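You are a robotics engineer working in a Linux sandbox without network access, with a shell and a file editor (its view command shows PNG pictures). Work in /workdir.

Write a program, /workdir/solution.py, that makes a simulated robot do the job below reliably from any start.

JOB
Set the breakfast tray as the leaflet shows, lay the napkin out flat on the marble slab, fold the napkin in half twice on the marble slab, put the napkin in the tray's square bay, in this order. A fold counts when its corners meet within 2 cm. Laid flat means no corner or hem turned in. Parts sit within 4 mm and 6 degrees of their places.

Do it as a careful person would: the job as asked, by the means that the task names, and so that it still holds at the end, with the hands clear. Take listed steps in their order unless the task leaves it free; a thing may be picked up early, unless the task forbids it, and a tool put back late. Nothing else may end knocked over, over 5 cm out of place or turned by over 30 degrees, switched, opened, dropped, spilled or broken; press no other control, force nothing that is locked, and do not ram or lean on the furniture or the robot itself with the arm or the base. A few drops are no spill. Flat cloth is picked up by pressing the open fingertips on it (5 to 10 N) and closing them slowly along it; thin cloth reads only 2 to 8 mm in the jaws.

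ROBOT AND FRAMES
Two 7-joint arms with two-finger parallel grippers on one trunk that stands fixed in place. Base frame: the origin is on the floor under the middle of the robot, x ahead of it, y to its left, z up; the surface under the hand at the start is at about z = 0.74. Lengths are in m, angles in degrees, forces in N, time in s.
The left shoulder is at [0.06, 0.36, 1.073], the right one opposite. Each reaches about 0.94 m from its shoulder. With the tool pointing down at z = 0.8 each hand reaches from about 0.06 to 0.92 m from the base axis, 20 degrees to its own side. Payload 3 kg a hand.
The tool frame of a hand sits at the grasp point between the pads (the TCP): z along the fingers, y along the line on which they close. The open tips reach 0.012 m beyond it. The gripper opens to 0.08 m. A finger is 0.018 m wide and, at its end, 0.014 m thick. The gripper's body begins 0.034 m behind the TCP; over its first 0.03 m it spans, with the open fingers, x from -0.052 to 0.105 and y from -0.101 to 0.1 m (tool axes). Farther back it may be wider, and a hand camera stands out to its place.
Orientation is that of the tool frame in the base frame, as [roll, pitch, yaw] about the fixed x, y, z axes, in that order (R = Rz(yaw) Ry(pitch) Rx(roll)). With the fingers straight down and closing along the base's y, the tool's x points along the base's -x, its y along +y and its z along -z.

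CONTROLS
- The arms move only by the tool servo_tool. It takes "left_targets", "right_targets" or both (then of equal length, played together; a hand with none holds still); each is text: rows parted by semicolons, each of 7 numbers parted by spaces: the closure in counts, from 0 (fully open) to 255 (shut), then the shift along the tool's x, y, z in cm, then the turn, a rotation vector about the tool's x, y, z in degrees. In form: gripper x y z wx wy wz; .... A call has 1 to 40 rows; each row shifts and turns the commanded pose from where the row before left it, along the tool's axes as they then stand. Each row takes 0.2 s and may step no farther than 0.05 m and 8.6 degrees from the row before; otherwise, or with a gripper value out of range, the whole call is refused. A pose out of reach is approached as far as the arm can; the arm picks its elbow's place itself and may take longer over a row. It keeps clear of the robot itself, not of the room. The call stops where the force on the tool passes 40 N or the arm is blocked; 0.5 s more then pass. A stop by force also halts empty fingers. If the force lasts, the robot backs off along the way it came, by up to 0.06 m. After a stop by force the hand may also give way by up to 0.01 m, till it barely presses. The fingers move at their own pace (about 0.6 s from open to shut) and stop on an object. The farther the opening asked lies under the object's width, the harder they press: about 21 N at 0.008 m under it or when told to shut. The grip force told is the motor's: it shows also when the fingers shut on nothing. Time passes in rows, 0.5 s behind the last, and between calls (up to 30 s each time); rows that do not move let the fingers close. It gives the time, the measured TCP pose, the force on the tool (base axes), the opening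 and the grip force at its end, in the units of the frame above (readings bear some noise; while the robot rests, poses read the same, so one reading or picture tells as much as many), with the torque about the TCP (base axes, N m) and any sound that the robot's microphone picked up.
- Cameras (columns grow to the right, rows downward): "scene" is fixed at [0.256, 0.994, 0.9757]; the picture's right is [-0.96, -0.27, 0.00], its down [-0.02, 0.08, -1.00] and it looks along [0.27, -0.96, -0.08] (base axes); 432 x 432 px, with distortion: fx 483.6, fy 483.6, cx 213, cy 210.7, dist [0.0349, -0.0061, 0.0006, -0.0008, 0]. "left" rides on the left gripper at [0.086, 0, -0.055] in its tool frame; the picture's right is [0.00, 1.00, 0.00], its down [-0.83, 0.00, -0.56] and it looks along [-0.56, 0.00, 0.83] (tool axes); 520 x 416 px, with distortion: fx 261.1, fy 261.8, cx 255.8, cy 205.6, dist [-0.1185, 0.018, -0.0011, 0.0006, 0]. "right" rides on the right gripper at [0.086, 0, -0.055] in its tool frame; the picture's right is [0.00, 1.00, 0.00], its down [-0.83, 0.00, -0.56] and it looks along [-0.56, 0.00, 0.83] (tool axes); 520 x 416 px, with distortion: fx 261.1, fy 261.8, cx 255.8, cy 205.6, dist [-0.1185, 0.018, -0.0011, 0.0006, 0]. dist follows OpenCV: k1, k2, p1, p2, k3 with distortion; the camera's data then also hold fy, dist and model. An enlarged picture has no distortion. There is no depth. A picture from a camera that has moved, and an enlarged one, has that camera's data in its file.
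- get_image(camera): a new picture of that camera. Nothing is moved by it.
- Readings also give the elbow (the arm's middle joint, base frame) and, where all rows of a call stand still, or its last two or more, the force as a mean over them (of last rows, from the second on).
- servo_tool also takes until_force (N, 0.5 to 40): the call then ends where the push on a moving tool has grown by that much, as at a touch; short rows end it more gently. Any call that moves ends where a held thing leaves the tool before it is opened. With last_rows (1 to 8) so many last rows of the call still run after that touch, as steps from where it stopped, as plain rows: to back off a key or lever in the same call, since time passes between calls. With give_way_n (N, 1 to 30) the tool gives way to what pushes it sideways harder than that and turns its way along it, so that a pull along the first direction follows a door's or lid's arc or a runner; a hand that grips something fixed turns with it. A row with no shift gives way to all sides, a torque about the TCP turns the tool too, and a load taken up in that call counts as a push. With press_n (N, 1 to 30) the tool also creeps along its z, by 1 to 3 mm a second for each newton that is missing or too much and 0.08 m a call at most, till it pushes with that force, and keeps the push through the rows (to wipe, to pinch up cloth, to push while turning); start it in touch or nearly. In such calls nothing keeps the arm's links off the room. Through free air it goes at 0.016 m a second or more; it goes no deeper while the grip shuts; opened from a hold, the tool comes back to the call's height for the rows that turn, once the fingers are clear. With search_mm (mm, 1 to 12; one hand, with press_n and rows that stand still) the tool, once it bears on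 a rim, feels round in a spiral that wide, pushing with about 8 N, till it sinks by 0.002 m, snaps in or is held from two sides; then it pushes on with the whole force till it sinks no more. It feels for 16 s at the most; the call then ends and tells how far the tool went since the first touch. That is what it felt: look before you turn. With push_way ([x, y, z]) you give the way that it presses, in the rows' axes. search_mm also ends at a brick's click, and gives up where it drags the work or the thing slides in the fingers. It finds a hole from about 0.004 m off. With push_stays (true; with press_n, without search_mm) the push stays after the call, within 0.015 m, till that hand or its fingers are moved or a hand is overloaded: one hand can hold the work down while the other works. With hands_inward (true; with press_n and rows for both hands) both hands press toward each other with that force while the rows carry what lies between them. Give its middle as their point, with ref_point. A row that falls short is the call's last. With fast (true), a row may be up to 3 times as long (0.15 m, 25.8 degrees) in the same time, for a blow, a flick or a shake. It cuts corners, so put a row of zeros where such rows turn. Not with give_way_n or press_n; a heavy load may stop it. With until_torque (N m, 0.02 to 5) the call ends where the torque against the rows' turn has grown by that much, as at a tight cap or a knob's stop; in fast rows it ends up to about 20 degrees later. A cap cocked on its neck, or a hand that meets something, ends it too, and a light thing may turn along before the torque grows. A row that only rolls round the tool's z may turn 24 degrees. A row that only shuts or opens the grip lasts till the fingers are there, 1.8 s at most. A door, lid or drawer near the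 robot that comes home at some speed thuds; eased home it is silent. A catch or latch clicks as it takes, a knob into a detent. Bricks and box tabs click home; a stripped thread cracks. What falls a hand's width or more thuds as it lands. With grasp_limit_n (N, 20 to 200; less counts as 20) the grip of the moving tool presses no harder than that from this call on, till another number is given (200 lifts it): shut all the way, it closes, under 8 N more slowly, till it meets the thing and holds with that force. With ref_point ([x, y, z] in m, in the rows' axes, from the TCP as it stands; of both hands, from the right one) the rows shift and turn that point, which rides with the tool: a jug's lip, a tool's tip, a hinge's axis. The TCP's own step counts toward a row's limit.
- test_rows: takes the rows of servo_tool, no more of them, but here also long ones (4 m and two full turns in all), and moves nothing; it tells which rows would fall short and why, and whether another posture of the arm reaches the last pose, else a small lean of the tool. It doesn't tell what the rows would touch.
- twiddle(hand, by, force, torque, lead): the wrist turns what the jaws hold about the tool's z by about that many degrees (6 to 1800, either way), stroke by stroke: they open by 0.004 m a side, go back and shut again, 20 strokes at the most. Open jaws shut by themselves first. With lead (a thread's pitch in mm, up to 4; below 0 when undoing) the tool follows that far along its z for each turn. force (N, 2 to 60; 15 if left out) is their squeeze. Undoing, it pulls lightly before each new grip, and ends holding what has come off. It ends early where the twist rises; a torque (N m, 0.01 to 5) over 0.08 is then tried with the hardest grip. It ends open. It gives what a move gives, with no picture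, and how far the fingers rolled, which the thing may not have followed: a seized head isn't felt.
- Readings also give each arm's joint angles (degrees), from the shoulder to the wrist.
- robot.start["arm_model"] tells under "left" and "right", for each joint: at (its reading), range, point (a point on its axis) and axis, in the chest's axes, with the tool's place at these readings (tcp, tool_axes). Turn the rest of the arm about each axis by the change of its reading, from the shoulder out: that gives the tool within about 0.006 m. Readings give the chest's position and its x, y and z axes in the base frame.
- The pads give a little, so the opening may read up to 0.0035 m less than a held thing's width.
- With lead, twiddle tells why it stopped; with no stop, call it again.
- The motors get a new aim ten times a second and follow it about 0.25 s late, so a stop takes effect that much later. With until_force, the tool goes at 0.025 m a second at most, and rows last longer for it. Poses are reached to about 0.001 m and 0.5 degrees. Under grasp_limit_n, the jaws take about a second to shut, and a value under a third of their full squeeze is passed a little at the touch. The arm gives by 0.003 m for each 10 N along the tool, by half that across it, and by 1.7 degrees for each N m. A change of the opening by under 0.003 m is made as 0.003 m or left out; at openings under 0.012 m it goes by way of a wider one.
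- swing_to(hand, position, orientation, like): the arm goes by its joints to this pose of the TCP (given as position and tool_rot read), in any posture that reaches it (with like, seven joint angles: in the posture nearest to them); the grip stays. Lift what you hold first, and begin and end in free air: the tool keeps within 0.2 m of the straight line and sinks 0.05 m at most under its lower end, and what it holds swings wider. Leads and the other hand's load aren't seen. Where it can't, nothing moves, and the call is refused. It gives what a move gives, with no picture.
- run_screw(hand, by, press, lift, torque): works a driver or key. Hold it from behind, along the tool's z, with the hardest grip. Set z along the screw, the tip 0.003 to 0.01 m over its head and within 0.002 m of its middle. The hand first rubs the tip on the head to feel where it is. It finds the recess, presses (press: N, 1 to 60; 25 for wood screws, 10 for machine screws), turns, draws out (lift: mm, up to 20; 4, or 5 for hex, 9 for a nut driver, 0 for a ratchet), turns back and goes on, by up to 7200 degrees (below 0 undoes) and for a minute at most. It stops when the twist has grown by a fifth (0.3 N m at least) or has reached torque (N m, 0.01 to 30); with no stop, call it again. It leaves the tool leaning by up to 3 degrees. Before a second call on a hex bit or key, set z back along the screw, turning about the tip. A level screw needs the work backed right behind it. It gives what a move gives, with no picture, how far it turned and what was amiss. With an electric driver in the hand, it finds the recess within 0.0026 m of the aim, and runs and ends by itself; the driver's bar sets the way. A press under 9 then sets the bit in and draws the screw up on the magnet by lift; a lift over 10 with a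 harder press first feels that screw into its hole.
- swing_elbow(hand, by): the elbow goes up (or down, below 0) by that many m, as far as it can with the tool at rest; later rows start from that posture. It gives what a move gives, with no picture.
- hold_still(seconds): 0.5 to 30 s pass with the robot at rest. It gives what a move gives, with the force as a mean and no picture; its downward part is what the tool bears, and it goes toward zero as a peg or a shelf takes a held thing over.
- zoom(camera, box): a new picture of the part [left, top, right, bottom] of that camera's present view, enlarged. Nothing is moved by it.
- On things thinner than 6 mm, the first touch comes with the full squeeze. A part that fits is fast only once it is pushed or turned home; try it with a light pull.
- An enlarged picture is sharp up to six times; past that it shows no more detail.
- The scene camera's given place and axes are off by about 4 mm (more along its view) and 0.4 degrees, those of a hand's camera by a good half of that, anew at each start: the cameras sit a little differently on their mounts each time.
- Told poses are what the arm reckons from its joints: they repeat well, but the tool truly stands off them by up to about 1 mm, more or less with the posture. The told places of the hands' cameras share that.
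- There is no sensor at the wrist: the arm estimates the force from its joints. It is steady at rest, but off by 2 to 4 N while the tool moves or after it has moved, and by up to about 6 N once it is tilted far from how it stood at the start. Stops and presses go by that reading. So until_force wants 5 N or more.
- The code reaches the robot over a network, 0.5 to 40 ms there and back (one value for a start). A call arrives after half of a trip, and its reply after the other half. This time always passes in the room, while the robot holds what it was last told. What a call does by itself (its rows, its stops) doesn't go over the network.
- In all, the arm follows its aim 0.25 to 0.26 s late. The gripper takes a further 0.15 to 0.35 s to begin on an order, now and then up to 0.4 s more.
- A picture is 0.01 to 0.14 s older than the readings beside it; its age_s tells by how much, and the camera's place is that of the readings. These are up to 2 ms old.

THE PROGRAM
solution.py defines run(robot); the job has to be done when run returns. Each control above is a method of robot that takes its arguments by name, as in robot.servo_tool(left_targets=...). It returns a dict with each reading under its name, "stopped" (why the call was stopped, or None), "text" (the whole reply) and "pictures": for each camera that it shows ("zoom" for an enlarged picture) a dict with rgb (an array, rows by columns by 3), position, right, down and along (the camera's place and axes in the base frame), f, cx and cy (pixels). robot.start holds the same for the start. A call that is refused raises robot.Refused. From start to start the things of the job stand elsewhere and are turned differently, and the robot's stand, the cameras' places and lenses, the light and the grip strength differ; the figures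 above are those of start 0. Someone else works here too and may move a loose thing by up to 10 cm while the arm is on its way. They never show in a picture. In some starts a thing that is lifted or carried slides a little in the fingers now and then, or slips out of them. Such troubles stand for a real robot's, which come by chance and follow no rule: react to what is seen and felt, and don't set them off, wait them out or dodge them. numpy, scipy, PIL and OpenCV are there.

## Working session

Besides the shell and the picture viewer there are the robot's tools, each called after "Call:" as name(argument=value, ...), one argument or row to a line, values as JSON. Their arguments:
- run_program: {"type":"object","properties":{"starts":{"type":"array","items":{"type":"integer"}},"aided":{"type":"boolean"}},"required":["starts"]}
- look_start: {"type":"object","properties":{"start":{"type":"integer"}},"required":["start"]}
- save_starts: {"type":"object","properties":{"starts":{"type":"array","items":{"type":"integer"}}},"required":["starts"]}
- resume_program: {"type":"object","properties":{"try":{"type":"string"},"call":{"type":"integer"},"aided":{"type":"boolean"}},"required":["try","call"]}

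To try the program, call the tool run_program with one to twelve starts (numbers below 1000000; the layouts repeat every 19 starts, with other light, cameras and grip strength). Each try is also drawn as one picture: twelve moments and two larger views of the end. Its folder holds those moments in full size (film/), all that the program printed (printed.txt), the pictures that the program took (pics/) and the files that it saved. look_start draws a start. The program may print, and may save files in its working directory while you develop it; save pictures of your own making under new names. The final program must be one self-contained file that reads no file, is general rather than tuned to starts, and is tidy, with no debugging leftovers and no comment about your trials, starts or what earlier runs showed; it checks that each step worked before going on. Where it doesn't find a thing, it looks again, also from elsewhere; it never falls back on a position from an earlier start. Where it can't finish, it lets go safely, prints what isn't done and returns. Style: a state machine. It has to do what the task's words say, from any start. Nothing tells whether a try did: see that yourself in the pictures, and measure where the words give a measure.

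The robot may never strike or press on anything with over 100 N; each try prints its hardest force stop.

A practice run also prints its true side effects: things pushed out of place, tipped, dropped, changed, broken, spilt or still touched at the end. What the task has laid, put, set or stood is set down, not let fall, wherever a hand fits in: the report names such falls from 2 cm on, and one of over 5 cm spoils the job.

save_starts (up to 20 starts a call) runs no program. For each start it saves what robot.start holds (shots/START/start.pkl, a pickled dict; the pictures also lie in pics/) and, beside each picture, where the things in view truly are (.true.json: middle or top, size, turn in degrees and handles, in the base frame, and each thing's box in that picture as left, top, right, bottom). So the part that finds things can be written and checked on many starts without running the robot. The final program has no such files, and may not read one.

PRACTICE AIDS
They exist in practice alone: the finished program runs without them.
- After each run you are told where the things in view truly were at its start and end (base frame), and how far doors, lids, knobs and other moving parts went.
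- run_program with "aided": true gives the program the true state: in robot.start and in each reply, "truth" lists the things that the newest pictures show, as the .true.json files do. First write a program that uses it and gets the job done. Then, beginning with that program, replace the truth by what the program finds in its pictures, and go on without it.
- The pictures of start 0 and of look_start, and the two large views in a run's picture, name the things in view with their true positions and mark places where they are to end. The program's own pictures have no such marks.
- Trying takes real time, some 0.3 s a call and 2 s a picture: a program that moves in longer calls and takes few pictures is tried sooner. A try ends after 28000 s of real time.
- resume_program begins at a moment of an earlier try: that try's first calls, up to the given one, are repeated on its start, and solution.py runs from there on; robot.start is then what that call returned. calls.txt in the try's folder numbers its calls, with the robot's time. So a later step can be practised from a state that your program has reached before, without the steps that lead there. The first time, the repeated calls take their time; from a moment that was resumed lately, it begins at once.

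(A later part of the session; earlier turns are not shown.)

```bash
cd /workdir; cat src/25_outlines.py src/30_parts.py src/40_room.py
```

```text
# ---------------------------------------------------------------- finding the slab, the tray and the leaflet

SLAB = np.array([0.41, 0.45])
TRAY = np.array([0.356, 0.222])
DECK, TRAY_FLOOR = 0.7575, 0.747
BAY, BAY_SIDE = np.array([-0.067, 0.0]), 0.206
WELLS = {"egg cup": (0.1228, 0.0, 0.0225), "honey pot": (0.1388, 0.072, 0.0235), "beaker": (0.1388, -0.072, 0.0245),
         "salt shaker": (0.0668, 0.07, 0.0165), "butter pot": (0.0628, 0.0, 0.0185),
         "pepper shaker": (0.0668, -0.07, 0.0165)}
LEAFLET_WIDTH, LEAFLET_DEPTH, LEAFLET_FACE = 0.42, 0.193, 0.3
LEAFLET_RISE = np.array([0.4695, 0.0, 0.883])
BROWNER, PALER, DARKER = (1.5, 3.0, 0.0), (-4.0, -4.0, 0.0), (0.0, 0.0, -3.5)


def line_edges(corners, change, gap, closed=False):
    """Rows of point, outward normal and inward change of tone, along corners that run anticlockwise."""
    corners = np.array(corners, float)
    rows = []
    for a, b in zip(corners, np.roll(corners, -1, 0) if closed else corners[1:]):
        n = max(2, int(norm(b - a) / gap))
        for share in (np.arange(n) + 0.5) / n:
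            rows.append([*(a + share * (b - a)), 0, *unit(bearing(b - a) - 90), 0, *change])
    return np.reshape(rows, (-1, 3, 3))


def rectangle(middle, size):
    return np.add(middle, np.multiply([(-1, -1), (1, -1), (1, 1), (-1, 1)], size) / 2)


def on_level(edges, z):
    return edges + [[0, 0, z], [0, 0, 0], [0, 0, 0]]


def slab_edges():
    far_right, far_left = rectangle((0, 0), SLAB)[1:3] * [0.6, 1]
    near_right, near_left = rectangle((0, 0), SLAB)[[0, 3]]
    return on_level(line_edges([far_left, near_left, near_right, far_right], PALER, 0.015), TABLE)


def tray_edges(gap, filled=()):
    edges = [line_edges(rectangle((0, 0), TRAY - [0.008, 0]), BROWNER, 3 * gap, closed=True),
             line_edges(rectangle(BAY, BAY_SIDE), DARKER, 2 * gap, closed=True)]
    edges[0] = edges[0][np.abs(edges[0][:, 0, 0]) < 0.16]
    for name, (x, y, r) in WELLS.items():
        if name not in filled:
            ring = unit(np.linspace(0, 360, int(2 * np.pi * r / gap), endpoint=False))
            edges.append(np.stack([lift([x, y] + r * ring, 0), lift(ring, 0), lift(0 * ring, DARKER[2])], 1))
    return on_level(np.concatenate(edges), DECK)


def leaflet_edges():
    """The card's sides and the two brown trays that are printed on it, from the middle of its foot."""
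    half = LEAFLET_WIDTH / 2
    edges = np.concatenate([
        line_edges([(0.01, -half), (0.2, -half)], np.negative(DARKER), 0.012),
        line_edges([(0.2, half), (0.01, half)], np.negative(DARKER), 0.012),
        line_edges(rectangle((0.0685, -0.125), (0.104, 0.064)), BROWNER, 0.012, closed=True),
        line_edges([(0.125, 0.0375), (0.0375, 0.0905), (0.016, 0.0095), (0.1065, -0.039)], BROWNER, 0.012)])
    edges[:, :2] = edges[:, :2, :1] * LEAFLET_RISE + edges[:, :2] * [0, 1, 0]
    return on_level(edges, TABLE)


def outline_score(views, edges, frames, reach):
    """How well the edges, at each of these planar frames, agree with the views, and whether enough of them show."""
    ahead, left = (lift(unit(frames[:, 2] + turn), 0) for turn in (0, 90))
    turned = edges[None, :, :2] @ np.stack([ahead, left, np.broadcast_to(UP, ahead.shape)], 1)[:, None]
    points, normals = turned[:, :, 0] + lift(frames, 0)[:, None], turned[:, :, 1]
    total = count = 0
    for view in views:
        (inner, seen), (outer, seen_too) = (view.tones_at(points + s * reach * normals) for s in (-1, 1))
        total += np.sum(np.tanh(np.sum((inner - outer) * edges[:, 2], -1)) * (seen & seen_too), 1)
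        count += np.sum(seen & seen_too, 1)
    enough = min(0.4 * len(edges), 60)
    return total / np.maximum(count, enough), np.minimum(count / enough, 1)


def frames_around(frame, spans, steps):
    ranges = [np.arange(-round(span / step), round(span / step) + 1) * step for span, step in zip(spans, steps)]
    return frame + np.stack(np.meshgrid(*ranges), -1).reshape(-1, 3)


def fit_outline(views, edges, frame, shift, turn, finest=0.001):
    """The planar frame, within that shift and turn of the given one, that suits the views best, and its score."""
    step = min(0.008, shift / 3)
    frames = frames_around(frame, (shift, shift, turn), (step, step, 400 * step))
    while True:
        reach = max(0.8 * step, 0.0007)
        scores = np.concatenate([outline_score(views, edges, frames[i:i + 2000], reach)[0]
                                 for i in range(0, len(frames), 2000)])
        frame = frames[scores.argmax()]
        if step <= finest:
            return frame, outline_score(views, edges, frame[None], 0.0015)[0][0]
        step /= 2.2
        steps = np.array([step, step, 400 * step])
        frames = frames_around(frame, 3 * steps, steps)
# ---------------------------------------------------------------- finding the round parts

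class Shape:
    """A round part: its profile (radius, height), rims and ring of holes in mm, and its colour against the marble."""

    def __init__(self, profile, rims, tint, tint_spread, holes=0.0):
        self.profile, self.rims = np.array(profile) / 1000, np.reshape(rims, (-1, 2)) / 1000
        self.radius, self.height = self.profile.max(0)
        self.holes = holes / 1000
        self.tint, self.tint_spread = np.array(tint), np.array(tint_spread)
        self.skin = np.concatenate([lift(r * unit(np.arange(0, 360, 5)), z) for r, z in self.profile])
        self.outlines = np.array([self._outline(slant) for slant in range(0, 181, 2)])

    def radius_at(self, height):
        return np.interp(height, self.profile[:, 1], self.profile[:, 0])

    def body(self, foot, axis):
        """The points of the part's skin as it stands at that foot, along that axis."""
        across = np.cross(axis, [0.6, 0.8, 0.3])
        across /= norm(across)
        return foot + self.skin[::3] @ np.array([across, np.cross(axis, across), axis])

    def _outline(self, slant):
        """Points and outward normals of the edges that show from this far off the part's axis."""
        s, c = np.sin(np.radians(slant)), np.cos(np.radians(slant))
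        plane = np.array([[0, 1, 0], [-c, 0, s]])
        offsets = self.skin - [0, 0, self.height / 2]
        flat = offsets @ plane.T / (0.13 - offsets @ [s, 0, c])[:, None]
        first = cv2.convexHull(flat.astype(np.float32), returnPoints=False)[:, 0]
        second = np.roll(first, -1)
        middle = (self.skin[first] + self.skin[second]) / 2
        on_skin = norm(middle[:, :2]) < self.radius_at(middle[:, 2]) + 0.001
        run = np.append(0, np.cumsum(norm(flat[second] - flat[first]) * on_skin + 1e-12))
        at = np.interp(np.linspace(0, run[-1], 48, endpoint=False) + run[-1] / 96, run, np.arange(len(run)))
        a, b, share = first[at.astype(int)], second[at.astype(int)], (at % 1)[:, None]
        points = [self.skin[a] + share * (self.skin[b] - self.skin[a])]
        normals = [unit(bearing(flat[b] - flat[a]) - 90) @ plane]
        for r, z in self.rims:
            outward = lift(unit(np.arange(0, 360, 20)), 0.0)
            points.append(r * outward + [0, 0, z])
            normals.append(outward)
        return np.concatenate(points), np.concatenate(normals)

    def edges(self, view, feet, axis):
        """The edge points and normals of the part at each of these places, as the view has them."""
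        sight = view.position - feet - axis * self.height / 2
        rise = np.sum(sight * axis, -1, keepdims=True)
        toward = sight - rise * axis + 1e-9
        slant = np.degrees(np.arctan2(norm(toward), rise[:, 0]))
        toward /= norm(toward)[:, None]
        frames = np.stack([toward, np.cross(axis, toward), np.broadcast_to(axis, toward.shape)], 1)
        table = self.outlines[np.round(slant / 2).astype(int)] @ frames[:, None]
        return table[:, 0] + feet[:, None], table[:, 1]

    def colour_match(self, view, points, normals, feet, axis):
        """How well the colours within the outline suit the part, from 0 to 1."""
        top = (feet + axis * self.height * 0.85)[:, None]
        inside, seen = view.tones_at(top + (points[:, :48:4] - top) * np.tile([0.3, 0.6, 0.85], 4)[:, None])
        around = view.tones_at(points[:, :48:4] + 0.006 * normals[:, :48:4])[0]
        tone = np.sum(inside * seen[..., None], 1) / np.maximum(seen.sum(1), 1)[:, None]
        tone[:, 2] -= np.median(around[..., 2], 1)
        return 1 / (1 + (norm((tone - self.tint) / self.tint_spread) / 2.2) ** 4)

    def score(self, views, feet, axis, reach, coloured=True):
        """How well the part at each of these places agrees with the views, from 0 to 1."""
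        total, weight = np.zeros(len(feet)), np.zeros(len(feet))
        for view in views:
            points, normals = self.edges(view, feet, axis)
            contrast, seen = view.contrast(points, normals, reach, sharp=coloured)
            if coloured:
                contrast, seen = contrast[:, :48], seen[:, :48]
            share = np.mean(contrast * seen, 1)
            total += share * self.colour_match(view, points, normals, feet, axis) if coloured else share
            weight += seen.mean(1)
        return total / np.maximum(weight, 0.7)

    def likely(self, views, feet, most=1200):
        """The places at which some view shows about the part's colour."""
        misfit = np.full(len(feet), np.inf)
        ring = lift(unit(np.arange(0, 360, 90)), 0.0)
        for view in views:
            top = (feet + UP * self.height * 0.85)[:, None]
            inside, seen = view.tones_at(top + ring * self.radius * 0.6)
            around = view.tones_at(top + ring * (self.radius + 0.012))[0]
            tone = inside.mean(1) - np.median(around, 1) * [0, 0, 1]
            off = norm((tone - self.tint) / self.tint_spread)
            misfit = np.minimum(misfit, np.where(seen.all(1), off, np.inf))
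        return feet[np.argsort(misfit)[:most]]

    def refine(self, views, foot, axis=UP, steps=(0.001, 0.0004, 0.00015)):
        """The place near this one, on the same level, at which the edges fit best."""
        for step in steps:
            feet = foot + lift(make_grid((-3, -3), (3, 3), 1).reshape(-1, 2) * step, 0.0)
            foot = feet[self.score(views, feet, axis, max(0.0007, 1.5 * step), coloured=False).argmax()]
        return foot

    def hole_match(self, view, feet):
        """How plainly the six dark holes show in the top of the upright part at each place, from 0 to 1."""
        rings = lift(self.holes * np.array([1, 0.4, 1.5])[:, None, None] * unit(np.arange(0, 360, 10)), self.height)
        shade = view.tones_at(feet[:, None, None] + rings)[0][..., 2].reshape(-1, 3, 6, 6)
        plain = np.concatenate([np.roll(shade[:, 0], 3, 2), shade[:, 1], shade[:, 2]], 1)
        depth = np.max(np.sort(plain, 1)[:, 1] - np.sort(shade[:, 0], 1)[:, -2], 1)
        return np.tanh(np.maximum(depth, 0) / 0.08)

    def find_close(self, view, foot):
        """Where a close view shows the upright part, within a centimetre of this place, and how well."""
        feet = foot + lift(make_grid((-0.01, -0.01), (0.01, 0.01), 0.0008).reshape(-1, 2), 0.0)
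        if self.holes:
            scores = self.hole_match(view, feet)
            if scores.max() > 0.65:
                return feet[scores.argmax()], scores.max()
        foot = self.refine([view], feet[self.score([view], feet, UP, 0.0015, coloured=False).argmax()])
        return foot, self.score([view], foot[None], UP, 0.0012, coloured=False)[0]

    def find(self, views, feet):
        """The best of these places for the upright part, and its score."""
        feet = self.likely(views, feet)
        foot = self.refine(views, feet[self.score(views, feet, UP, 0.003).argmax()])
        return foot, self.score(views, foot[None], UP, 0.002)[0]


CUP = [(19.8, 0), (20.5, 3), (20.7, 8), (12, 20), (19, 27), (24.3, 45), (23.5, 46)]
EGG = [(6, 0), (12, 3), (17, 9), (20.2, 16), (21.2, 23), (20.5, 32), (17.5, 41), (12, 49), (7.5, 52.5), (2, 54)]
POT = [(20, 0), (22.1, 2.5), (21.9, 35), (20.5, 41), (20.5, 51), (19.8, 52)]
SHAKER = [(13.7, 0), (15, 2), (14.8, 45), (13.9, 53.6), (9.9, 58)]
SHAPES = {
    "egg cup": Shape(CUP, [(20.4, 46)], (0.25, 1.1, -0.5), (0.07, 0.3, 0.5)),
    "egg": Shape(EGG, [], (0.25, 0.26, 0.0), (0.035, 0.04, 0.4)),
    "honey pot": Shape(POT, [], (0.19, 0.8, -0.2), (0.08, 0.16, 0.4)),
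    "beaker": Shape([(22, 0), (22.7, 1.5), (27.1, 65.5), (26, 66)], [(23.6, 66)], (-0.42, -0.4, -1.1), (0.15, 0.12, 0.6)),
    "butter pot": Shape([(15, 0), (16.3, 2), (16.8, 28)], [(13.4, 28)], (0.04, 0.44, -0.2), (0.05, 0.1, 0.3)),
    "salt shaker": Shape(SHAKER, [], (0.02, 0.02, 0.3), (0.04, 0.05, 0.3), holes=5.0),
    "pepper shaker": Shape(SHAKER, [], (0.03, 0.0, -0.65), (0.05, 0.06, 0.3)),
    "egg rest": Shape([(27, 0), (27, 18)], [(20, 18)], (0.21, 0.34, -0.45), (0.06, 0.08, 0.35)),
}
# ---------------------------------------------------------------- the room and the way through it

def box_skin(x, y, z, gap=0.011):
    ticks = [np.linspace(*side, int(abs(side[1] - side[0]) / gap) + 2) for side in (x, y, z)]
    points = np.stack(np.meshgrid(*ticks, indexing="ij"), -1)
    inner = np.zeros(points.shape[:3], bool)
    inner[1:-1, 1:-1, 1:-1] = True
    return points[~inner]


PALM = np.concatenate([box_skin((-0.027, 0.027), (-0.102, 0.102), (-0.065, -0.034), 0.008),
                       box_skin((-0.033, 0.033), (-0.102, 0.102), (-0.11, -0.065)),
                       box_skin((-0.053, -0.027), (-0.018, 0.018), (-0.085, -0.046), 0.008),
                       box_skin((0.075, 0.112), (-0.015, 0.015), (-0.09, -0.05), 0.008),
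                       box_skin((0.03, 0.075), (-0.006, 0.006), (-0.1, -0.068)),
                       box_skin((-0.055, 0.055), (-0.095, 0.095), (-0.16, -0.11), 0.02),
                       box_skin((-0.06, 0.06), (-0.06, 0.06), (-0.28, -0.16), 0.02)])


def hand_points(opening):
    """The skin of a hand in its tool frame."""
    finger = np.concatenate([box_skin((-0.009, 0.009), (0, 0.015), (-0.01, TIP), 0.008),
                             box_skin((-0.011, 0.011), (0, 0.022), (-0.023, -0.01), 0.008),
                             box_skin((-0.012, 0.012), (0, 0.028), (-0.034, -0.023), 0.008)]) + [0, opening / 2, 0]
    return np.concatenate([PALM, finger, finger * [1, -1, 1]])


def arm_strain(hand, p):
    """Zero where the arm is at ease in this pose; it grows as the arm is stretched or folded, to 1 at its limit."""
    stretch = norm(p[:3] - 0.21 * axes(p)[:, 2] - lift(SHOULDER[hand], 1.073))
    folded = norm(p[:2] - 0.3 * axes(p)[:2, 2] - SHOULDER[hand])
    return max((stretch - 0.72) / 0.08, (0.38 - folded) / 0.13, 0.0)


class Room:
    """Where the things stand, and the heights that a hand has to stay above."""

    CELL = 0.0025
    LOW, HIGH = np.array([0.1, -0.9]), np.array([1.15, 0.9])
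    MARGINS = (0.003, 0.006, 0.01, 0.015, 0.022)
    WALL = 0.393

    def __init__(self):
        self.slab = self.tray = self.leaflet = None
        self.parts = {}
        self.napkin, self.napkin_height = np.zeros((0, 2)), 0.055
        self.busy_hand = np.zeros((0, 3))
        self.grid = make_grid(self.LOW, self.HIGH, self.CELL)
        self.relief = {}

    def on_slab(self, x=0.0, y=0.0):
        return to_world(self.slab, [x, y])

    def cells(self, points):
        index = np.round((points[..., :2] - self.LOW) / self.CELL).astype(int)
        return tuple(np.clip(index[..., i], 0, self.grid.shape[i] - 1) for i in (0, 1))

    def under_leaflet(self, points, margin=0.0):
        x, y = np.moveaxis(to_frame(self.leaflet, points[..., :2]), -1, 0)
        return (x > -margin) & (x < LEAFLET_DEPTH + margin) & (np.abs(y) < LEAFLET_WIDTH / 2 + margin)

    def chart(self, without=()):
        """Draws the heights anew, leaving out the named things."""
        top = np.full(self.grid.shape[:2], TABLE, np.float32)

        def raise_to(where, z):
            np.maximum(top, np.where(where, z, 0), out=top)

        x, y = np.moveaxis(to_frame(self.slab, self.grid), -1, 0)
        beside = (y > 0.475) | (y < -0.49)
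        raise_to(beside & (x > -0.2), TABLE + 0.075)
        raise_to(beside & (x > 0.1), np.minimum(TABLE + (x - 0.1) * 1.88, 1.01))
        x, y = np.moveaxis(to_frame(self.leaflet, self.grid), -1, 0)
        raise_to(self.under_leaflet(self.grid), TABLE + np.minimum(x / LEAFLET_RISE[0], LEAFLET_FACE) * LEAFLET_RISE[2])
        x, y = np.abs(np.moveaxis(to_frame(self.tray, self.grid), -1, 0))
        on_tray = (x < TRAY[0] / 2) & (y < TRAY[1] / 2)
        in_bay = np.abs(to_frame(self.tray, self.grid) - BAY).max(-1) < BAY_SIDE / 2
        raise_to(on_tray, np.where(in_bay, TRAY_FLOOR, DECK))
        raise_to(on_tray & (x > TRAY[0] / 2 - 0.01) & (y < 0.042), 0.773)
        if "napkin" not in without:
            cloth = np.zeros(top.shape, np.uint8)
            cloth[self.cells(self.napkin)] = 1
            raise_to(cv2.dilate(cloth, np.ones((3, 3))) > 0, TABLE + self.napkin_height)
        hand = np.zeros_like(top)
        np.maximum.at(hand, self.cells(self.busy_hand), self.busy_hand[:, 2])
        raise_to(True, cv2.morphologyEx(hand, cv2.MORPH_CLOSE, np.ones((9, 9))))
        for name, (foot, axis) in self.parts.items():
            if name not in without:
                shape = SHAPES[name]
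                along = np.linspace(0, shape.height, 12)
                for h, r in zip(along, shape.radius_at(along)):
                    centre = foot + axis * h
                    patch = tuple(slice(max(i - 13, 0), i + 14) for i in self.cells(centre))
                    disc = norm(self.grid[patch] - centre[:2]) < r + 0.001
                    top[patch] = np.maximum(top[patch], disc * (centre[2] + r * norm(axis[:2])))
        for margin in self.MARGINS:
            size = 2 * round(margin / self.CELL) + 1
            self.relief[margin] = cv2.dilate(top, cv2.getStructuringElement(cv2.MORPH_ELLIPSE, (size, size)))

    def headroom(self, p, skin, margin):
        """How far a hand's skin at this pose is above whatever lies within that margin of it."""
        points = p[:3] + skin @ axes(p).T
        return np.min(points[:, 2] - self.relief[margin][self.cells(points)])

    def off_wall(self, p, skin):
        return self.slab[0] + self.WALL - p[0] - np.max(skin @ axes(p)[0])

    def clearance(self, p, skin):
        """The widest of the margins that the hand keeps at this pose."""
        return next((m for m in self.MARGINS[::-1]
                     if self.off_wall(p, skin) > m and self.headroom(p, skin, m) > min(m, 0.004)), 0.0)

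    def routes(self, start, goal, skin, floor):
        """Ways from one pose to another that skim over everything, the lowest and shortest first."""
        middle = (start + goal) / 2
        vias = [[]] + [[np.append(self.on_slab(x, y), middle[2:])] for x in (-0.17, -0.08, 0.0, 0.08)
                       for y in to_frame(self.slab, middle[:2])[1] + np.array([-0.1, 0.0, 0.1])]
        vias += [[np.append(middle[:2], start[2:])], [np.append(middle[:2], goal[2:])]]
        found = []
        for via in vias:
            track = [start]
            for a, b in zip([start, *via], [*via, goal]):
                n = int(max(norm((b - a)[:2]) / 0.023, norm((b - a)[3:]) / 7)) + 1
                track += list(np.linspace(a, b, n + 1)[1:])
            track = np.array(track)
            gaps = [self.off_wall(p, skin) for p in track]
            if min(gaps) < min(0.015, gaps[0], gaps[-1]) - 0.001:
                continue
            need = np.array([p[2] - self.headroom(p, skin, 0.022) + 0.011 for p in track])
            need = ndimage.maximum_filter1d(np.maximum(need, floor), 3)
            run = np.append(0, np.cumsum(norm(np.diff(track[:, :2], axis=0)) + 1e-4))
            need[[0, -1]] = np.maximum(need[[0, -1]], [start[2], goal[2]])
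            track[:, 2] = np.max(need - 0.8 * np.abs(run - run[:, None]), 1)
            if floor > TABLE + 0.11:
                track[:, 2] = np.maximum(track[:, 2], np.linspace(start[2], goal[2], len(track)))
            cost = np.sum(track[:, 2] - floor + 0.012)
            found.append((cost, [track[0], *track, track[-1], goal] if track[0, 2] > start[2] + 0.004 else [*track[1:], goal]))
        return [path for _, path in sorted(found, key=lambda item: item[0])]


class Cell:
    """The arms in the room: moves that keep clear of things, and looks at them."""

    CRUISE = TABLE + 0.13

    def __init__(self, robot):
        self.arms, self.room = Arms(robot), Room()

    @staticmethod
    def parking(hand):
        return pose((0.42, 0.56 * SIDE[hand]), 1.07, 0)

    def travel(self, hand, goal, skin=None, floor=CRUISE):
        """Takes a hand to the goal over everything charted. False where the arm has no way there."""
        arms = self.arms
        if not wrist_allows(hand, goal):
            return False
        if skin is None:
            skin = hand_points(max(arms.opening(hand), OPEN * (1 - arms.closure[hand] / 255)))
        for path in self.room.routes(arms.aim[hand], goal, skin, floor)[:4]:
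            stride, highest = max(3, len(path) // 10), np.argmax([p[2] for p in path])
            if arms.reaches({hand: path[highest % stride:-1:stride] + [goal]}):
                stopped = arms.move(hand, *path, step=0.03, settle=2)
                if stopped:
                    raise Trouble(f"the {hand} hand was stopped on its way ({stopped})")
                arms.raise_elbow(hand)
                return True
        return False

    def park(self, hand):
        """Takes the hand out of the way and the arm to its usual posture."""
        arms, goal = self.arms, self.parking(hand)
        if norm((arms.aim[hand] - goal)[:3]) > 0.02:
            self.room.chart()
            if not self.travel(hand, goal):
                x, y, z, yaw = arms.aim[hand][:4]
                arms.move(hand, at_height(arms.aim[hand], max(z, TABLE + 0.1)), pose((max(x, 0.4), y), 1.05, yaw))
                arms.swing(hand, goal)
            elif arms.twist(hand) > 30:
                arms.swing(hand, goal)

    @contextlib.contextmanager
    def keeping_off(self, hand):
        """Charts that hand for as long as the other one works beside it."""
        p = self.arms.aim[hand]
        self.room.busy_hand = p[:3] + hand_points(0) @ axes(p).T
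        self.room.chart()
        try:
            yield
        finally:
            self.room.busy_hand = np.zeros((0, 3))
            self.room.chart()

    def view(self, hand, target, distance, yaw, slant):
        """A picture of the target from about that direction, or None where the arm cannot get there."""
        self.park(OTHER[hand])
        self.arms.set_opening(hand, OPEN)
        for nearer, flatter, turn in ((1, 0, 0), (1, 12, 0), (0.85, 20, 0), (0.85, 12, 25), (0.85, 12, -25)):
            p = viewpoint(target, distance * nearer, yaw + turn, slant + flatter)
            if self.room.clearance(p, hand_points(OPEN)) > 0.02 and self.travel(hand, p):
                return self.arms.look(hand)
        return None

    def views(self, hand, *spots):
        """Pictures of slab places, each given as x, y, distance, yaw and slant."""
        views = [self.view(hand, self.room.on_slab(x, y), *way) for x, y, *way in spots]
        return [view for view in views if view]
```

```bash
cd /workdir; cat src/50_tray.py; ls runs | sed 's/_start.*//' | uniq -c | tr '\n' ' '
```

```text
# ---------------------------------------------------------------- setting the tray

ORDER = ("egg cup", "egg", "honey pot", "beaker", "butter pot", "salt shaker", "pepper shaker")
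GRIP_HEIGHT = {"egg cup": 0.04, "egg": 0.032, "honey pot": 0.039, "beaker": 0.052, "butter pot": 0.029,
               "salt shaker": 0.044, "pepper shaker": 0.044}
CUP_FLOOR = 0.028
ON_REST = 0.005
FOUND = 0.2
Plan = collections.namedtuple("Plan", "hand take opening put target")


class TraySetter:
    """Finds the parts, hands them across the slab where need be and seats them in the tray."""

    SURVEYS = (("left", (-0.08, 0.32, 0.36, 0, 26), (0.16, 0.33, 0.36, 0, 30), (0.0, 0.33, 0.38, 65, 28)),
               ("left", (0.2, 0.33, 0.26, 25, 35), (0.0, 0.33, 0.28, -70, 30), (-0.14, 0.3, 0.26, -110, 30),
                (-0.04, 0.05, 0.36, -30, 28)),
               ("right", (-0.04, 0.0, 0.38, 20, 28), (0.0, -0.3, 0.34, 0, 28), (0.08, -0.2, 0.3, 50, 30)))

    def __init__(self, cell):
        self.cell, self.arms, self.room = cell, cell.arms, cell.room
        self.seated = []
        self.held = None

    def seat_of(self, name):
        if name == "egg":
            return self.seat_of("egg cup") + UP * CUP_FLOOR
        return lift(to_world(self.room.tray, WELLS[name][:2]), TRAY_FLOOR)

    # looking

    def places(self, name):
        """The places at which the part may stand."""
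        room = self.room
        spots = to_world(room.slab, make_grid((-0.22, -0.48), (0.38, 0.5), 0.003)).reshape(-1, 2)
        spots = spots[~room.under_leaflet(spots)]
        for other, (foot, _) in room.parts.items():
            if other != name and {name, other} != {"egg", "egg rest"}:
                spots = spots[norm(spots - foot[:2]) > SHAPES[other].radius + SHAPES[name].radius - 0.008]
        on_tray = np.all(np.abs(to_frame(room.tray, spots)) < TRAY / 2, -1)
        feet = lift(spots, np.where(on_tray, TRAY_FLOOR, TABLE))
        if name == "egg" and "egg rest" in room.parts:
            feet[norm(spots - room.parts["egg rest"][0][:2]) < 0.01, 2] = TABLE + ON_REST
        return feet

    def survey(self):
        """Finds every part that is not yet seated, looking on from elsewhere while one is missing."""
        room, views = self.room, []
        wanted = [name for name in SHAPES if name not in self.seated]
        for hand, *spots in self.SURVEYS:
            room.chart()
            views += self.cell.views(hand, *spots)
            for name in wanted:
                room.parts.pop(name, None)
            found = {name: SHAPES[name].find(views, self.places(name)) for name in wanted}
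            while found:
                name = max(found, key=lambda n: found[n][1])
                foot, score = found.pop(name)
                print("  survey", name, foot, round(score, 2))  #dev
                if score > (0.13 if name == "egg rest" else FOUND):
                    room.parts[name] = (foot, UP)
                    found.update({other: SHAPES[other].find(views, self.places(other)) for other in found
                                  if norm(found[other][0] - foot) < SHAPES[other].radius + SHAPES[name].radius})
            if all(name in room.parts for name in ORDER):
                return

    def fit_tray(self, views, shift, turn, held=()):
        """Finds the tray anew, and takes the seated parts along with it."""
        room = self.room
        bodies = [SHAPES[name].body(*room.parts[name]) for name in self.seated] if shift < 0.01 else []
        edges = tray_edges(0.003 if shift < 0.01 else 0.008, self.seated)
        views = [view.behind([*bodies, *held]) for view in views]
        frame, score = fit_outline(views, edges, room.tray, shift, turn, 0.0002)
        showing = outline_score(views, edges, frame[None], 0.0015)[1][0]
        print("  tray", frame, round(score, 2), round(showing, 2))  #dev
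        if score < 0.45 * showing or not views:
            raise Trouble("the tray is not where it was")
        room.tray = room.tray + (frame - room.tray) * showing ** 2
        for name in self.seated:
            room.parts[name] = (self.seat_of(name), UP)

    def find_tray(self):
        """Finds the tray from above, and from aside where that does not show it."""
        views = []
        x, y = to_frame(self.room.slab, self.room.tray[:2])
        for way in ((0.36, 0, 15), (0.4, -40, 25)):
            self.room.chart()
            views += self.cell.views("right", (x + 0.04, y, *way))
            with contextlib.suppress(Trouble):
                return self.fit_tray(views, 0.11, 15)
        raise Trouble("the tray is nowhere to be seen")

    def check_tray(self):
        """Looks the tray over and keeps as seated only those parts that stand in their seats."""
        self.find_tray()
        self.room.chart()
        x, y = to_frame(self.room.slab, to_world(self.room.tray, (0.1, 0)))
        doubtful = list(self.seated)
        for way in ((0.24, 0, 28), (0.24, 70, 20), (0.24, -50, 25)):
            for view in self.cell.views("right", (x, y, *way)) if doubtful else ():
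                self.fit_tray([view], 0.006, 1)
                doubtful = [name for name in doubtful if not self.confirm(name, view, 0.52)]
        if "egg" in self.seated and "egg" not in doubtful:
            doubtful = [name for name in doubtful if name != "egg cup"]
        self.seated = [name for name in self.seated if name not in doubtful]

    @staticmethod
    def in_hand(name, view, grip):
        """The foot and axis of the held part in the tool frame: as they were, unless the view shows it slid."""
        shape, tool, best = SHAPES[name], view.tool, np.zeros(3)

        def fit(trials, reach):
            pivots = Rotation.from_rotvec(np.outer(trials[:, 2], [0, 1, 0]), degrees=True)
            feet, ups = pivots.apply(grip[0]) + trials[:, [0, 2, 1]] * [1, 0, 1], pivots.apply(grip[1])
            return shape.score([view], tool[:3] + feet @ axes(tool).T, ups @ axes(tool).T, reach, False), feet, ups

        unmoved = fit(frames_around(best, (0.001, 0.002, 0), (0.0005, 0.0005, 1)), 0.0006)[0].max()
        for step in (0.003, 0.0015, 0.0006):
            steps = step * np.array([1, 1, 1500])
            trials = frames_around(best, 3 * steps, steps)
            scores, feet, ups = fit(trials, step)
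            pick = np.argmax(scores - 8 * norm(trials[:, :2]) - 0.003 * np.abs(trials[:, 2]))
            best = trials[pick]
        print("  in hand", name, best * [1000, 1000, 1], round(scores[pick], 2), round(unmoved, 2))  #dev
        return (feet[pick], ups[pick]) if scores[pick] > unmoved + 0.12 else grip

    # planning

    def stances(self, hand, name, foot, pitch, opening, lean=0):
        """The poses in which the hand can hold the part at that place, with their worth, the best first.

        With a lean along its closing line, the hand also stands off that way, to get into a corner.
        """
        skin, found = hand_points(opening), []
        for yaw in range(-210, 211, 15):
            aside = np.sign(lean) * unit(yaw + 90)
            centre = foot[:2] + aside * (opening / 2 - SHAPES[name].radius - 0.004)
            p = pose(centre, foot[2] + GRIP_HEIGHT[name], yaw, pitch, abs(lean) * aside)
            strain = arm_strain(hand, p)
            clearance = self.room.clearance(p, skin) if wrist_allows(hand, p) and strain < 1 else 0
            if clearance:
                twist = abs(yaw - bearing(p[:2] - SHOULDER[hand]) + 20 * SIDE[hand])
                found.append((np.log(clearance / 0.022) - twist / 300 - (abs(pitch) + 2 * abs(lean)) / 40 - 1.2 * strain, p))
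        return sorted(found, key=lambda item: -item[0])

    def plan(self, hand, name, targets, least=-9.0, cramped=False):
        """How the hand can take the part and set it down at one of the targets, or None."""
        foot, width = self.room.parts[name][0], 2 * SHAPES[name].radius
        self.room.chart(without=[name, "egg cup", "egg rest"] if name == "egg" else [name])
        opening, options = OPEN if cramped else width + 0.018, []
        for pitch in (0, 12, 24, 36, -12, -24):
            takes = [stance for lean in ((-15, -7, 7, 15) if cramped else (0,))
                     for stance in self.stances(hand, name, foot, pitch, opening, lean)[:3]]
            for rank, target in enumerate(targets if takes else ()):
                for put_worth, put in self.stances(hand, name, target, pitch, width + 0.01)[:3]:
                    options += [(worth + put_worth - 0.1 * rank - abs(put[3] - take[3]) / 600,
                                 Plan(hand, take, opening, put, target)) for worth, take in takes]
        options = sorted((option for option in options if option[0] > least), key=lambda option: -option[0])
        if options:
            self.cell.park(OTHER[hand])
        for worth, plan in options[:16]:
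            path = [shifted(plan.take, dz=0.1), plan.take, shifted(plan.take, dz=0.05), shifted(plan.put, dz=0.05), plan.put]
            if self.arms.reaches({hand: path}):
                print("  plan", hand, name, round(worth, 2), plan.take, plan.put, cramped)  #dev
                return plan
        return None

    def relay_spots(self, name, start):
        """Free places that both hands reach, those nearest to the part's way from there first."""
        room = self.room
        room.chart(without=[name])
        spots = to_world(room.slab, make_grid((-0.17, -0.18), (0.12, 0.34), 0.02)).reshape(-1, 2)
        free = ndimage.distance_transform_edt(room.relief[0.003] <= TABLE + 0.001)[room.cells(spots)] * room.CELL
        spread = np.array([norm(spots - SHOULDER[hand]) for hand in HANDS])
        cost = 12 * np.maximum(0.075 - free, 0) + 6 * np.maximum(np.abs(spread - 0.54) - 0.14, 0).sum(0)
        cost += 0.5 * (norm(spots - start[:2]) + norm(spots - room.tray[:2]))
        chosen = []
        for i in np.argsort(cost):
            if free[i] > SHAPES[name].radius + 0.015 and all(norm(spots[i] - c[:2]) > 0.05 for c in chosen):
                chosen.append(lift(spots[i], TABLE))
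        return chosen[:4]

    # handling

    def holds(self, hand, name):
        return -0.013 < self.arms.opening(hand) - 2 * SHAPES[name].radius < 0.004

    def take(self, name, plan):
        """Grips the part where a close look shows it. Gives its foot and axis in the tool frame."""
        arms, shape, hand, take = self.arms, SHAPES[name], plan.hand, plan.take
        foot = self.room.parts[name][0]
        self.room.chart()
        arms.set_opening(hand, plan.opening)
        hover = at_height(take, foot[2] + shape.height + 0.04)
        if not self.cell.travel(hand, hover):
            raise Trouble(f"the {hand} hand has no way to the {name}")
        view = arms.look(hand)
        keep(f"hover{next(COUNT)}_{name}", view)  #dev
        seen, score = shape.find_close(view, foot)
        print("  hover", name, seen, (seen - foot) * 1000, round(score, 2))  #dev
        if score < 0.52:
            raise Trouble(f"the {name} is not where it was")
        take = shifted(take, *(seen - foot))
        if arms.move(hand, at_height(take, hover[2]), take, step=0.006, settle=1, until_force=8):
            raise Trouble(f"the fingers met something on their way down to the {name}")
        arms.home_in(hand, take)
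        view = arms.look(hand)
        keep(f"down{next(COUNT)}_{name}", view)  #dev
        score = shape.score([view], shape.refine([view], seen)[None], UP, 0.0012, coloured=False)[0]
        print("  down", name, (shape.refine([view], seen) - seen) * 1000, round(score, 2))  #dev
        if score < 0.35:
            raise Trouble(f"the {name} is not between the fingers")
        arms.grip([hand], 2 * shape.radius - 0.014, grasp_limit_n=20 if name == "egg" else 200)
        print("  grip", arms.opening(hand), arms.reading[hand + "_gripper_force"])  #dev
        if not self.holds(hand, name):
            raise Trouble(f"the fingers did not close on the {name}")
        del self.room.parts[name]
        tool = arms.measured(hand)
        grip = (seen - tool[:3]) @ axes(tool) * [1, 0, 1], UP @ axes(tool)
        self.held = hand, name, grip
        return grip

    def carry(self, hand, name, grip, goal):
        """Carries the part low over the table, so that it could not fall far."""
        shape, (foot, axis) = SHAPES[name], grip
        skin = np.concatenate([hand_points(2 * shape.radius), shape.body(foot, axis), [foot]])
        self.room.chart()
        if not self.cell.travel(hand, goal, skin, TABLE + GRIP_HEIGHT[name] + 0.011):
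            raise Trouble(f"the {hand} hand has no way on with the {name}")
        if not self.holds(hand, name):
            raise Trouble(f"the {name} slipped out")

    @staticmethod
    def upright_at(put, grip, target):
        """The pose, near the planned one, that has the held part upright on the target."""
        foot, axis = grip
        p = pose(put, 0, put[3], np.degrees(np.arctan2(axis[0], -axis[2])))
        return shifted(p, *(target - p[:3] - axes(p) @ foot))

    def let_go(self, hand, name):
        arms = self.arms
        arms.grip([hand], 2 * SHAPES[name].radius + 0.01)
        self.held = None
        rise = SHAPES[name].height - GRIP_HEIGHT[name] + 0.04
        arms.move(hand, shifted(arms.aim[hand], dz=rise), step=0.015, settle=2)

    def lower(self, hand, goal):
        """Sets the held part down. Tells how far above the goal it came to rest."""
        arms = self.arms
        near = shifted(goal, dz=min(0.013, arms.aim[hand][2] - goal[2]))
        if not arms.move(hand, near, step=0.005, until_force=6):
            arms.move(hand, shifted(goal, dz=-0.002), step=0.002, until_force=5)
        print("  lower", (arms.measured(hand) - goal) * [1000, 1000, 1000, 1, 1, 1], arms.force(hand), arms.reading["stopped"])  #dev
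        return arms.measured(hand)[2] - goal[2]

    def put_on_table(self, hand, name, grip, put, target):
        self.carry(hand, name, grip, self.upright_at(put, grip, target + 0.012 * UP))
        view = self.arms.look(hand)
        keep(f"held{next(COUNT)}_{name}", view)  #dev
        grip = self.in_hand(name, view, grip)
        self.lower(hand, self.upright_at(put, grip, target))
        self.let_go(hand, name)
        self.room.parts[name] = (target, UP)

    def put_in_seat(self, name, grip, put, offsets):
        """Lines the part up over its seat by eye and lowers it in. False where it stays on the rim."""
        arms, hand = self.arms, "right"
        above = UP * (0.026 if name == "egg" else 0.018)
        self.carry(hand, name, grip, self.upright_at(put, grip, self.seat_of(name) + above))
        for offset in offsets:
            view = arms.look(hand)
            keep(f"seat{next(COUNT)}_{name}", view)  #dev
            if not self.holds(hand, name):
                raise Trouble(f"the {name} slipped out")
            self.in_hand(name, view, grip)  #dev
            self.fit_tray([view], 0.006, 1, [view.tool[:3] + SHAPES[name].body(*grip) @ axes(view.tool).T])
            goal = self.upright_at(put, grip, self.seat_of(name) + lift(offset, 0))
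            arms.home_in(hand, shifted(goal, *above), 0.0003)
            if self.lower(hand, goal) < 0.0045 and self.holds(hand, name):
                self.let_go(hand, name)
                return True
            arms.move(hand, shifted(goal, *above), step=0.01, settle=2)
        return False

    def put_aside(self):
        """Stands what a hand still holds on a free place nearby."""
        hand, name, grip = self.held
        now = self.arms.aim[hand]
        pitch = np.degrees(np.arctan2(grip[1][0], -grip[1][2]))
        spots = self.relay_spots(name, now)
        if hand == "right":
            spots.insert(0, lift(to_world(self.room.tray, BAY), TRAY_FLOOR))
        self.room.chart()
        for spot in sorted(spots, key=lambda s: norm(s - now[:3])):
            for _, put in self.stances(hand, name, spot, pitch, OPEN)[:4]:
                if self.arms.reaches({hand: [shifted(put, dz=0.05), put]}):
                    self.put_on_table(hand, name, grip, put, spot)
                    return
        raise Trouble(f"there is no place to put the {name} aside")

    def free_hands(self):
        if self.held and self.holds(*self.held[:2]):
            self.put_aside()
        self.held = None

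    def confirm(self, name, view, least=0.62):
        """Whether the view shows the part upright in its seat."""
        seat = self.seat_of(name)
        others = [SHAPES[other].body(*self.room.parts[other]) for other in self.seated
                  if norm(self.seat_of(other)[:2] - view.position[:2]) < norm(seat[:2] - view.position[:2]) - 0.02]
        foot, score = SHAPES[name].find_close(view.behind(others, seat[2] + (0.019 if name == "egg" else 0.011)), seat)
        print("  confirm", name, (foot - seat) * 1000, round(score, 2))  #dev
        return norm(foot - seat) < 0.005 and score > least

    def seat(self, name, plan, offsets):
        if not self.put_in_seat(name, self.take(name, plan), plan.put, offsets):
            return False
        self.room.parts[name] = (self.seat_of(name), UP)
        view = self.arms.look("right")
        keep(f"done{next(COUNT)}_{name}", view)  #dev
        if not self.confirm(name, view):
            raise Trouble(f"the {name} is not seated")
        self.seated.append(name)
        return True

    def set_part(self, name):
        """Brings the part to its seat. One that stays on the rim is stood aside and gripped afresh."""
        if name not in self.room.parts:
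            raise Trouble(f"the {name} is nowhere to be seen")
        plan = self.plan("right", name, [self.seat_of(name)], least=-2.5)
        foot = self.room.parts[name][0]
        if not plan:
            spots = self.relay_spots(name, foot)
            hand = "left" if to_frame(self.room.slab, foot)[1] > 0.05 else "right"
            relay = (self.plan(hand, name, spots, least=-3.2) or self.plan(hand, name, spots, cramped=True)
                     or self.plan(hand, name, spots))
            if relay:
                self.put_on_table(hand, name, self.take(name, relay), relay.put, relay.target)
        for offsets in (np.zeros((1, 2)), np.vstack([(0, 0), 0.0017 * unit(np.array([0, 180, 60, 240, 120, 300]))])):
            plan = plan or self.plan("right", name, [self.seat_of(name)])
            if not plan:
                raise Trouble(f"no hand can get at the {name}")
            if self.seat(name, plan, offsets):
                return
            self.put_aside()
            plan = None
        raise Trouble(f"the {name} does not go into its seat")
      1 002       1 003       1 004       6 005       1 006       1 007       6 008       4 009      12 010       4 011       6 012       1 013       1 014       6 015       2 016       1 017       1 018       1 019       1 020       1 021       1 022       1 023       1 024       1 025       1 026       1 027       1 028       1 029       1 030       1 031       1 032       1 033       1 034       1 035       1 036       1 037       1 038       1 039       1 040       1 041      12 042      12 043       1 044       1 045       7 046       1 047       1 048      12 049      10 050       4 051      12 052      12 053      12 054 
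```

```bash
cd /workdir; for r in 010 012 015 042 043; do for d in runs/${r}_start*; do echo -n "$d: "; grep -h -E "Trouble|SKIP|CRASH" $d/log.txt | grep -v -i napkin | head -5 | cut -c1-110 | tr '\n' '|'; echo; done; done; ls runs/043_start*|head -30
```

```text
runs/010_start0: 
runs/010_start1: 
runs/010_start10: 
runs/010_start11: 
runs/010_start2: 
runs/010_start3: 
runs/010_start4: 
runs/010_start5: 
runs/010_start6: 
runs/010_start7: 
runs/010_start8: 
runs/010_start9: 
runs/012_start0: 
runs/012_start1: 
runs/012_start2: 
runs/012_start4: 
runs/012_start5: 
runs/012_start6: 
runs/015_start0: 
runs/015_start12: 
runs/015_start13: 
runs/015_start4: 
runs/015_start5: 
runs/015_start6: 
runs/042_start190: 
runs/042_start191: 
runs/042_start192: Trouble while seating a part: the right hand was stopped on its way (stopped in row 6 (right hand): the held t|Trouble while seating a part: the butter pot is nowhere to be seen.|SKIP butter pot|
runs/042_start193: Trouble while seating a part: the left hand has no way on with the pepper shaker.|
runs/042_start194: 
runs/042_start199: 
runs/042_start200: Trouble while seating a part: the right hand was stopped on its way (stopped in row 7 (right hand): the held t|Trouble while seating a part: the beaker is nowhere to be seen.|SKIP beaker|
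runs/042_start201: Trouble while seating a part: the pepper shaker is nowhere to be seen.|
runs/042_start202: 
runs/042_start203: 
runs/042_start207: Trouble while seating a part: the egg is not where it was.|Trouble while seating a part: the egg is nowhere to be seen.|SKIP egg|
runs/042_start208: 
runs/043_start190: 
runs/043_start192: 
runs/043_start193: 
runs/043_start194: 
runs/043_start195: 
runs/043_start196: 
runs/043_start197: 
runs/043_start198: 
runs/043_start201: 
runs/043_start204: 
runs/043_start205: 
runs/043_start206: 
runs/043_start190:
c00.pkl
c01.pkl
c02.pkl
c05.pkl
c06.pkl
c07.pkl
c08.pkl
c11.pkl
c12.pkl
c13.pkl
c14.pkl
c17.pkl
c18.pkl
c19.pkl
c21.pkl
c22.pkl
c25.pkl
c26.pkl
c27.pkl
c29.pkl
c30.pkl
c31.pkl
c33.pkl
c34.pkl
c35.pkl
c37.pkl
c38.pkl
c39.pkl
c41.pkl
```

```bash
cd /workdir; for s in 192 200 207; do echo "#### $s"; d=runs/042_start$s; grep -n -B14 -A22 -m1 "Trouble" $d/log.txt | cut -c1-230; ls $d | grep -v -E "pkl|^s[0-9]" | tr '\n' ' '; echo; done
```

```text
#### 192
63-  plan right beaker -2.4 [  0.6723   0.1865   0.792   15.       3.1058 -11.5911] [  0.6747  -0.4773   0.799  -45.      -8.4853  -8.4853] False
64-  hover beaker [0.6722 0.187  0.74  ] [-0.1   0.55  0.  ] 0.82
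65-  down beaker [1.  0.6 0. ] 0.82
66-  grip 0.0524 24.2
67-  in hand beaker [-1.2  1.2  0. ] 0.7 0.7
68-  tray [ 0.5377 -0.4064  0.253 ] 0.88 1.0
69-  lower [ 0.4389 -0.0284  0.1057  0.0679 -0.1988  0.1986] [-0.7  1.1  4. ] None
70-  confirm beaker [1.2 0.4 0. ] 0.86
71-== SET_PART 232.5
72-butter pot
73-  plan right butter pot -1.2 [ 0.3757  0.2779  0.769  90.     12.     -0.    ] [  0.6005  -0.4061   0.776    0.      -0.     -12.    ] False
74-  hover butter pot [0.3771 0.2772 0.74  ] [ 1.35 -0.65  0.  ] 0.81
75-  down butter pot [-0.75  0.65  0.  ] 0.83
76-  grip 0.0333 23.9
77:Trouble while seating a part: the right hand was stopped on its way (stopped in row 6 (right hand): the held thing left the tool; the commanded pose is now the measured one).
78-== FREE_PART 249.0
79-== CHECK_TRAY 249.0
80-  tray [ 0.5375 -0.4053  0.027 ] 0.76 1.0
81-  tray [ 0.5375 -0.4051 -0.1383] 0.89 1.0
82-  confirm egg cup [-1.05  1.2   0.  ] 0.51
83-  confirm egg [-0.4  1.6  0. ] 0.7
84-  confirm honey pot [-3.75 -0.75  0.  ] 0.48
85-  confirm beaker [0.7  1.05 0.  ] 0.52
86-  tray [ 0.537  -0.4056 -0.015 ] 0.83 1.0
87-  confirm egg cup [ 5.4  11.75  0.  ] 0.57
88-  confirm honey pot [-1.75 -0.55  0.  ] 0.78
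89-  tray [ 0.5381 -0.4058 -0.015 ] 0.81 1.0
90-  confirm egg cup [ 12.25 -11.05   0.  ] 0.61
91-== FIND_PARTS 267.3
92-  joints right [-19.5, -23.7, -8.8, 143.1, -4.2, 60.4, -25.4]
93-  survey pepper shaker [0.4344 0.1886 0.74  ] 0.49
94-  survey salt shaker [0.609  0.2017 0.74  ] 0.45
95-  survey egg rest [0.5083 0.3201 0.74  ] 0.34
96-  survey butter pot [0.4456 0.2391 0.74  ] 0.02
97-  survey pepper shaker [0.4344 0.189  0.74  ] 0.44
98-  survey egg rest [0.5086 0.3207 0.74  ] 0.38
99-  survey salt shaker [0.609  0.2021 0.74  ] 0.37
calls.txt film film.png log.txt pics printed.txt solution.py 
#### 200
80-== SET_PART 266.7
81-beaker
82-  joints right [-34.3, -23.7, 4.9, 143.5, 2.2, 59.9, -31.1]
83-  plan left beaker -0.1 [  0.6836   0.2888   0.792  -30.      -0.       0.    ] [  0.4452  -0.1212   0.792  -75.      -0.       0.    ] False
84-  hover beaker [0.6836 0.2888 0.74  ] [0. 0. 0.] 0.82
85-  down beaker [0.   0.25 0.  ] 0.8
86-  grip 0.0533 28.5
87-  in hand beaker [-1.8  1.8  0. ] 0.66 0.65
88-  lower [0.3351 0.2201 0.1019 0.3    0.2891 0.0802] [0.5 0.9 0.3] stopped in row 7 (left hand): the force on the tool changed by as much as was asked; the commanded pose now lies on the row's line, as far along as the tool got
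89-  joints left [-33.1, -22.8, 4.0, 142.6, 1.9, 60.4, -30.6]
90-  plan right beaker -0.69 [ 0.4452 -0.1212  0.792  45.     -0.      0.    ] [  0.7272  -0.3796   0.799  -30.      -0.       0.    ] False
91-  hover beaker [ 0.4448 -0.1206  0.74  ] [-0.4   0.55  0.  ] 0.78
92-  down beaker [-0.55  0.15  0.  ] 0.75
93-  grip 0.0522 27.9
94:Trouble while seating a part: the right hand was stopped on its way (stopped in row 7 (right hand): the held thing left the tool; the commanded pose is now the measured one).
95-== FREE_PART 318.9
96-== CHECK_TRAY 318.9
97-  tray [ 0.5887 -0.3095  0.8585] 0.79 1.0
98-  tray [ 0.5887 -0.3098  0.7833] 0.89 1.0
99-  confirm egg cup [0.15 2.   0.  ] 0.51
100-  confirm egg [-0.25  1.85  0.  ] 0.73
101-  confirm honey pot [-1.85  0.4   0.  ] 0.51
102-  tray [ 0.5878 -0.31    0.8735] 0.84 1.0
103-  confirm egg cup [8.8 9.6 0. ] 0.55
104-  confirm honey pot [-2.  -0.8  0. ] 0.8
105-  tray [ 0.5887 -0.3105  0.8735] 0.85 1.0
106-  confirm egg cup [-0.4   2.25  0.  ] 0.6
107-== FIND_PARTS 332.9
108-  joints right [-29.5, -23.5, 0.5, 143.3, 0.2, 60.3, -29.2]
109-  survey butter pot [0.4111 0.3035 0.74  ] 0.53
110-  survey pepper shaker [0.763  0.3522 0.74  ] 0.53
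111-  survey salt shaker [0.6638 0.413  0.74  ] 0.43
112-  survey egg rest [0.5782 0.4209 0.74  ] 0.43
113-  survey beaker [0.9708 0.5147 0.74  ] 0.01
114-  survey butter pot [0.4113 0.3034 0.74  ] 0.5
115-  survey pepper shaker [0.763  0.3521 0.74  ] 0.49
116-  survey egg rest [0.578 0.421 0.74 ] 0.47
calls.txt film film.png log.txt pics printed.txt solution.py 
#### 207
23-  lower [ 0.9653 -0.211   0.     -0.2002 -0.0512  0.1937] [-0.3 -1.6  0.5] stopped in row 7 (left hand): the force on the tool changed by as much as was asked; the commanded pose now lies on the row's line, as far along as the 
24-  joints left [6.2, -29.6, -32.7, 143.4, -17.3, 63.0, -14.5]
25-  plan right egg cup -0.08 [ 0.444  -0.1497  0.78   45.     -0.      0.    ] [ 0.7088 -0.3565  0.787  15.     -0.      0.    ] False
26-  hover egg cup [ 0.4447 -0.1505  0.74  ] [ 0.65 -0.8   0.  ] 0.91
27-  down egg cup [ 0.35 -0.15  0.  ] 0.9
28-  grip 0.0481 20.1
29-  in hand egg cup [0.6 0.  0. ] 0.82 0.82
30-  tray [ 0.5869 -0.3558 -0.2615] 0.88 1.0
31-  lower [ 0.1075  0.224   0.1009 -0.1     0.0003  0.0001] [-0.2 -0.2  0.7] stopped in row 8 (right hand): the force on the tool changed by as much as was asked; the commanded pose now lies on the row's line, as far along as the
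32-  confirm egg cup [0.4 0.4 0. ] 0.88
33-== SET_PART 117.4
34-egg
35-  plan right egg -0.87 [  0.4166   0.3076   0.772  105.      -0.      -0.    ] [ 0.7097 -0.3563  0.807  30.     -0.      0.    ] False
36-  hover egg [0.405  0.3072 0.74  ] [-11.6   -0.45   0.  ] 0.31
37:Trouble while seating a part: the egg is not where it was.
38-== FREE_PART 126.1
39-== CHECK_TRAY 126.1
40-  tray [ 0.5877 -0.3558 -0.3235] 0.75 1.0
41-  tray [ 0.5875 -0.3556 -0.2334] 0.87 1.0
42-  confirm egg cup [ 0.25 -0.15  0.  ] 0.83
43-== FIND_PARTS 136.6
44-  joints right [-17.2, -23.7, -10.9, 142.9, -5.3, 60.6, -25.0]
45-  survey honey pot [0.4984 0.2592 0.74  ] 0.55
46-  survey beaker [0.8424 0.2784 0.74  ] 0.52
47-  survey pepper shaker [0.6772 0.2317 0.74  ] 0.48
48-  survey salt shaker [0.7103 0.3215 0.74  ] 0.46
49-  survey butter pot [0.4375 0.2357 0.74  ] 0.4
50-  survey egg rest [0.5603 0.3701 0.74  ] 0.39
51-  survey egg [0.4851 0.3585 0.74  ] 0.13
52-  survey honey pot [0.4985 0.2591 0.74  ] 0.55
53-  survey beaker [0.8425 0.2784 0.74  ] 0.54
54-  survey pepper shaker [0.677  0.2317 0.74  ] 0.52
55-  survey salt shaker [0.7102 0.3214 0.74  ] 0.45
56-  survey egg rest [0.56   0.3699 0.74  ] 0.41
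57-  survey butter pot [0.4377 0.2359 0.74  ] 0.38
58-  survey egg [0.4923 0.3648 0.74  ] 0.15
59-  joints left [-12.4, -24.3, -15.8, 143.0, -7.3, 60.7, -23.5]
calls.txt film film.png log.txt pics printed.txt solution.py 
```

```bash
cd /workdir; d=runs/042_start192; cat $d/printed.txt | head -20; ls $d/pics | head; cat start0/pics/000_scene.true.json 2>/dev/null | head -50; ls start0/pics shots | head -40
```

```text
000_left.json
000_left.png
000_right.json
000_right.png
000_scene.json
000_scene.png
004_right.json
004_right.png
006_right.json
006_right.png
shots:
0
1
10
11
12
13
14
15
16
17
18
2
3
4
5
6
7
8
9

start0/pics:
000_left.json
000_left.png
000_right.json
000_right.png
000_scene.json
000_scene.png
```

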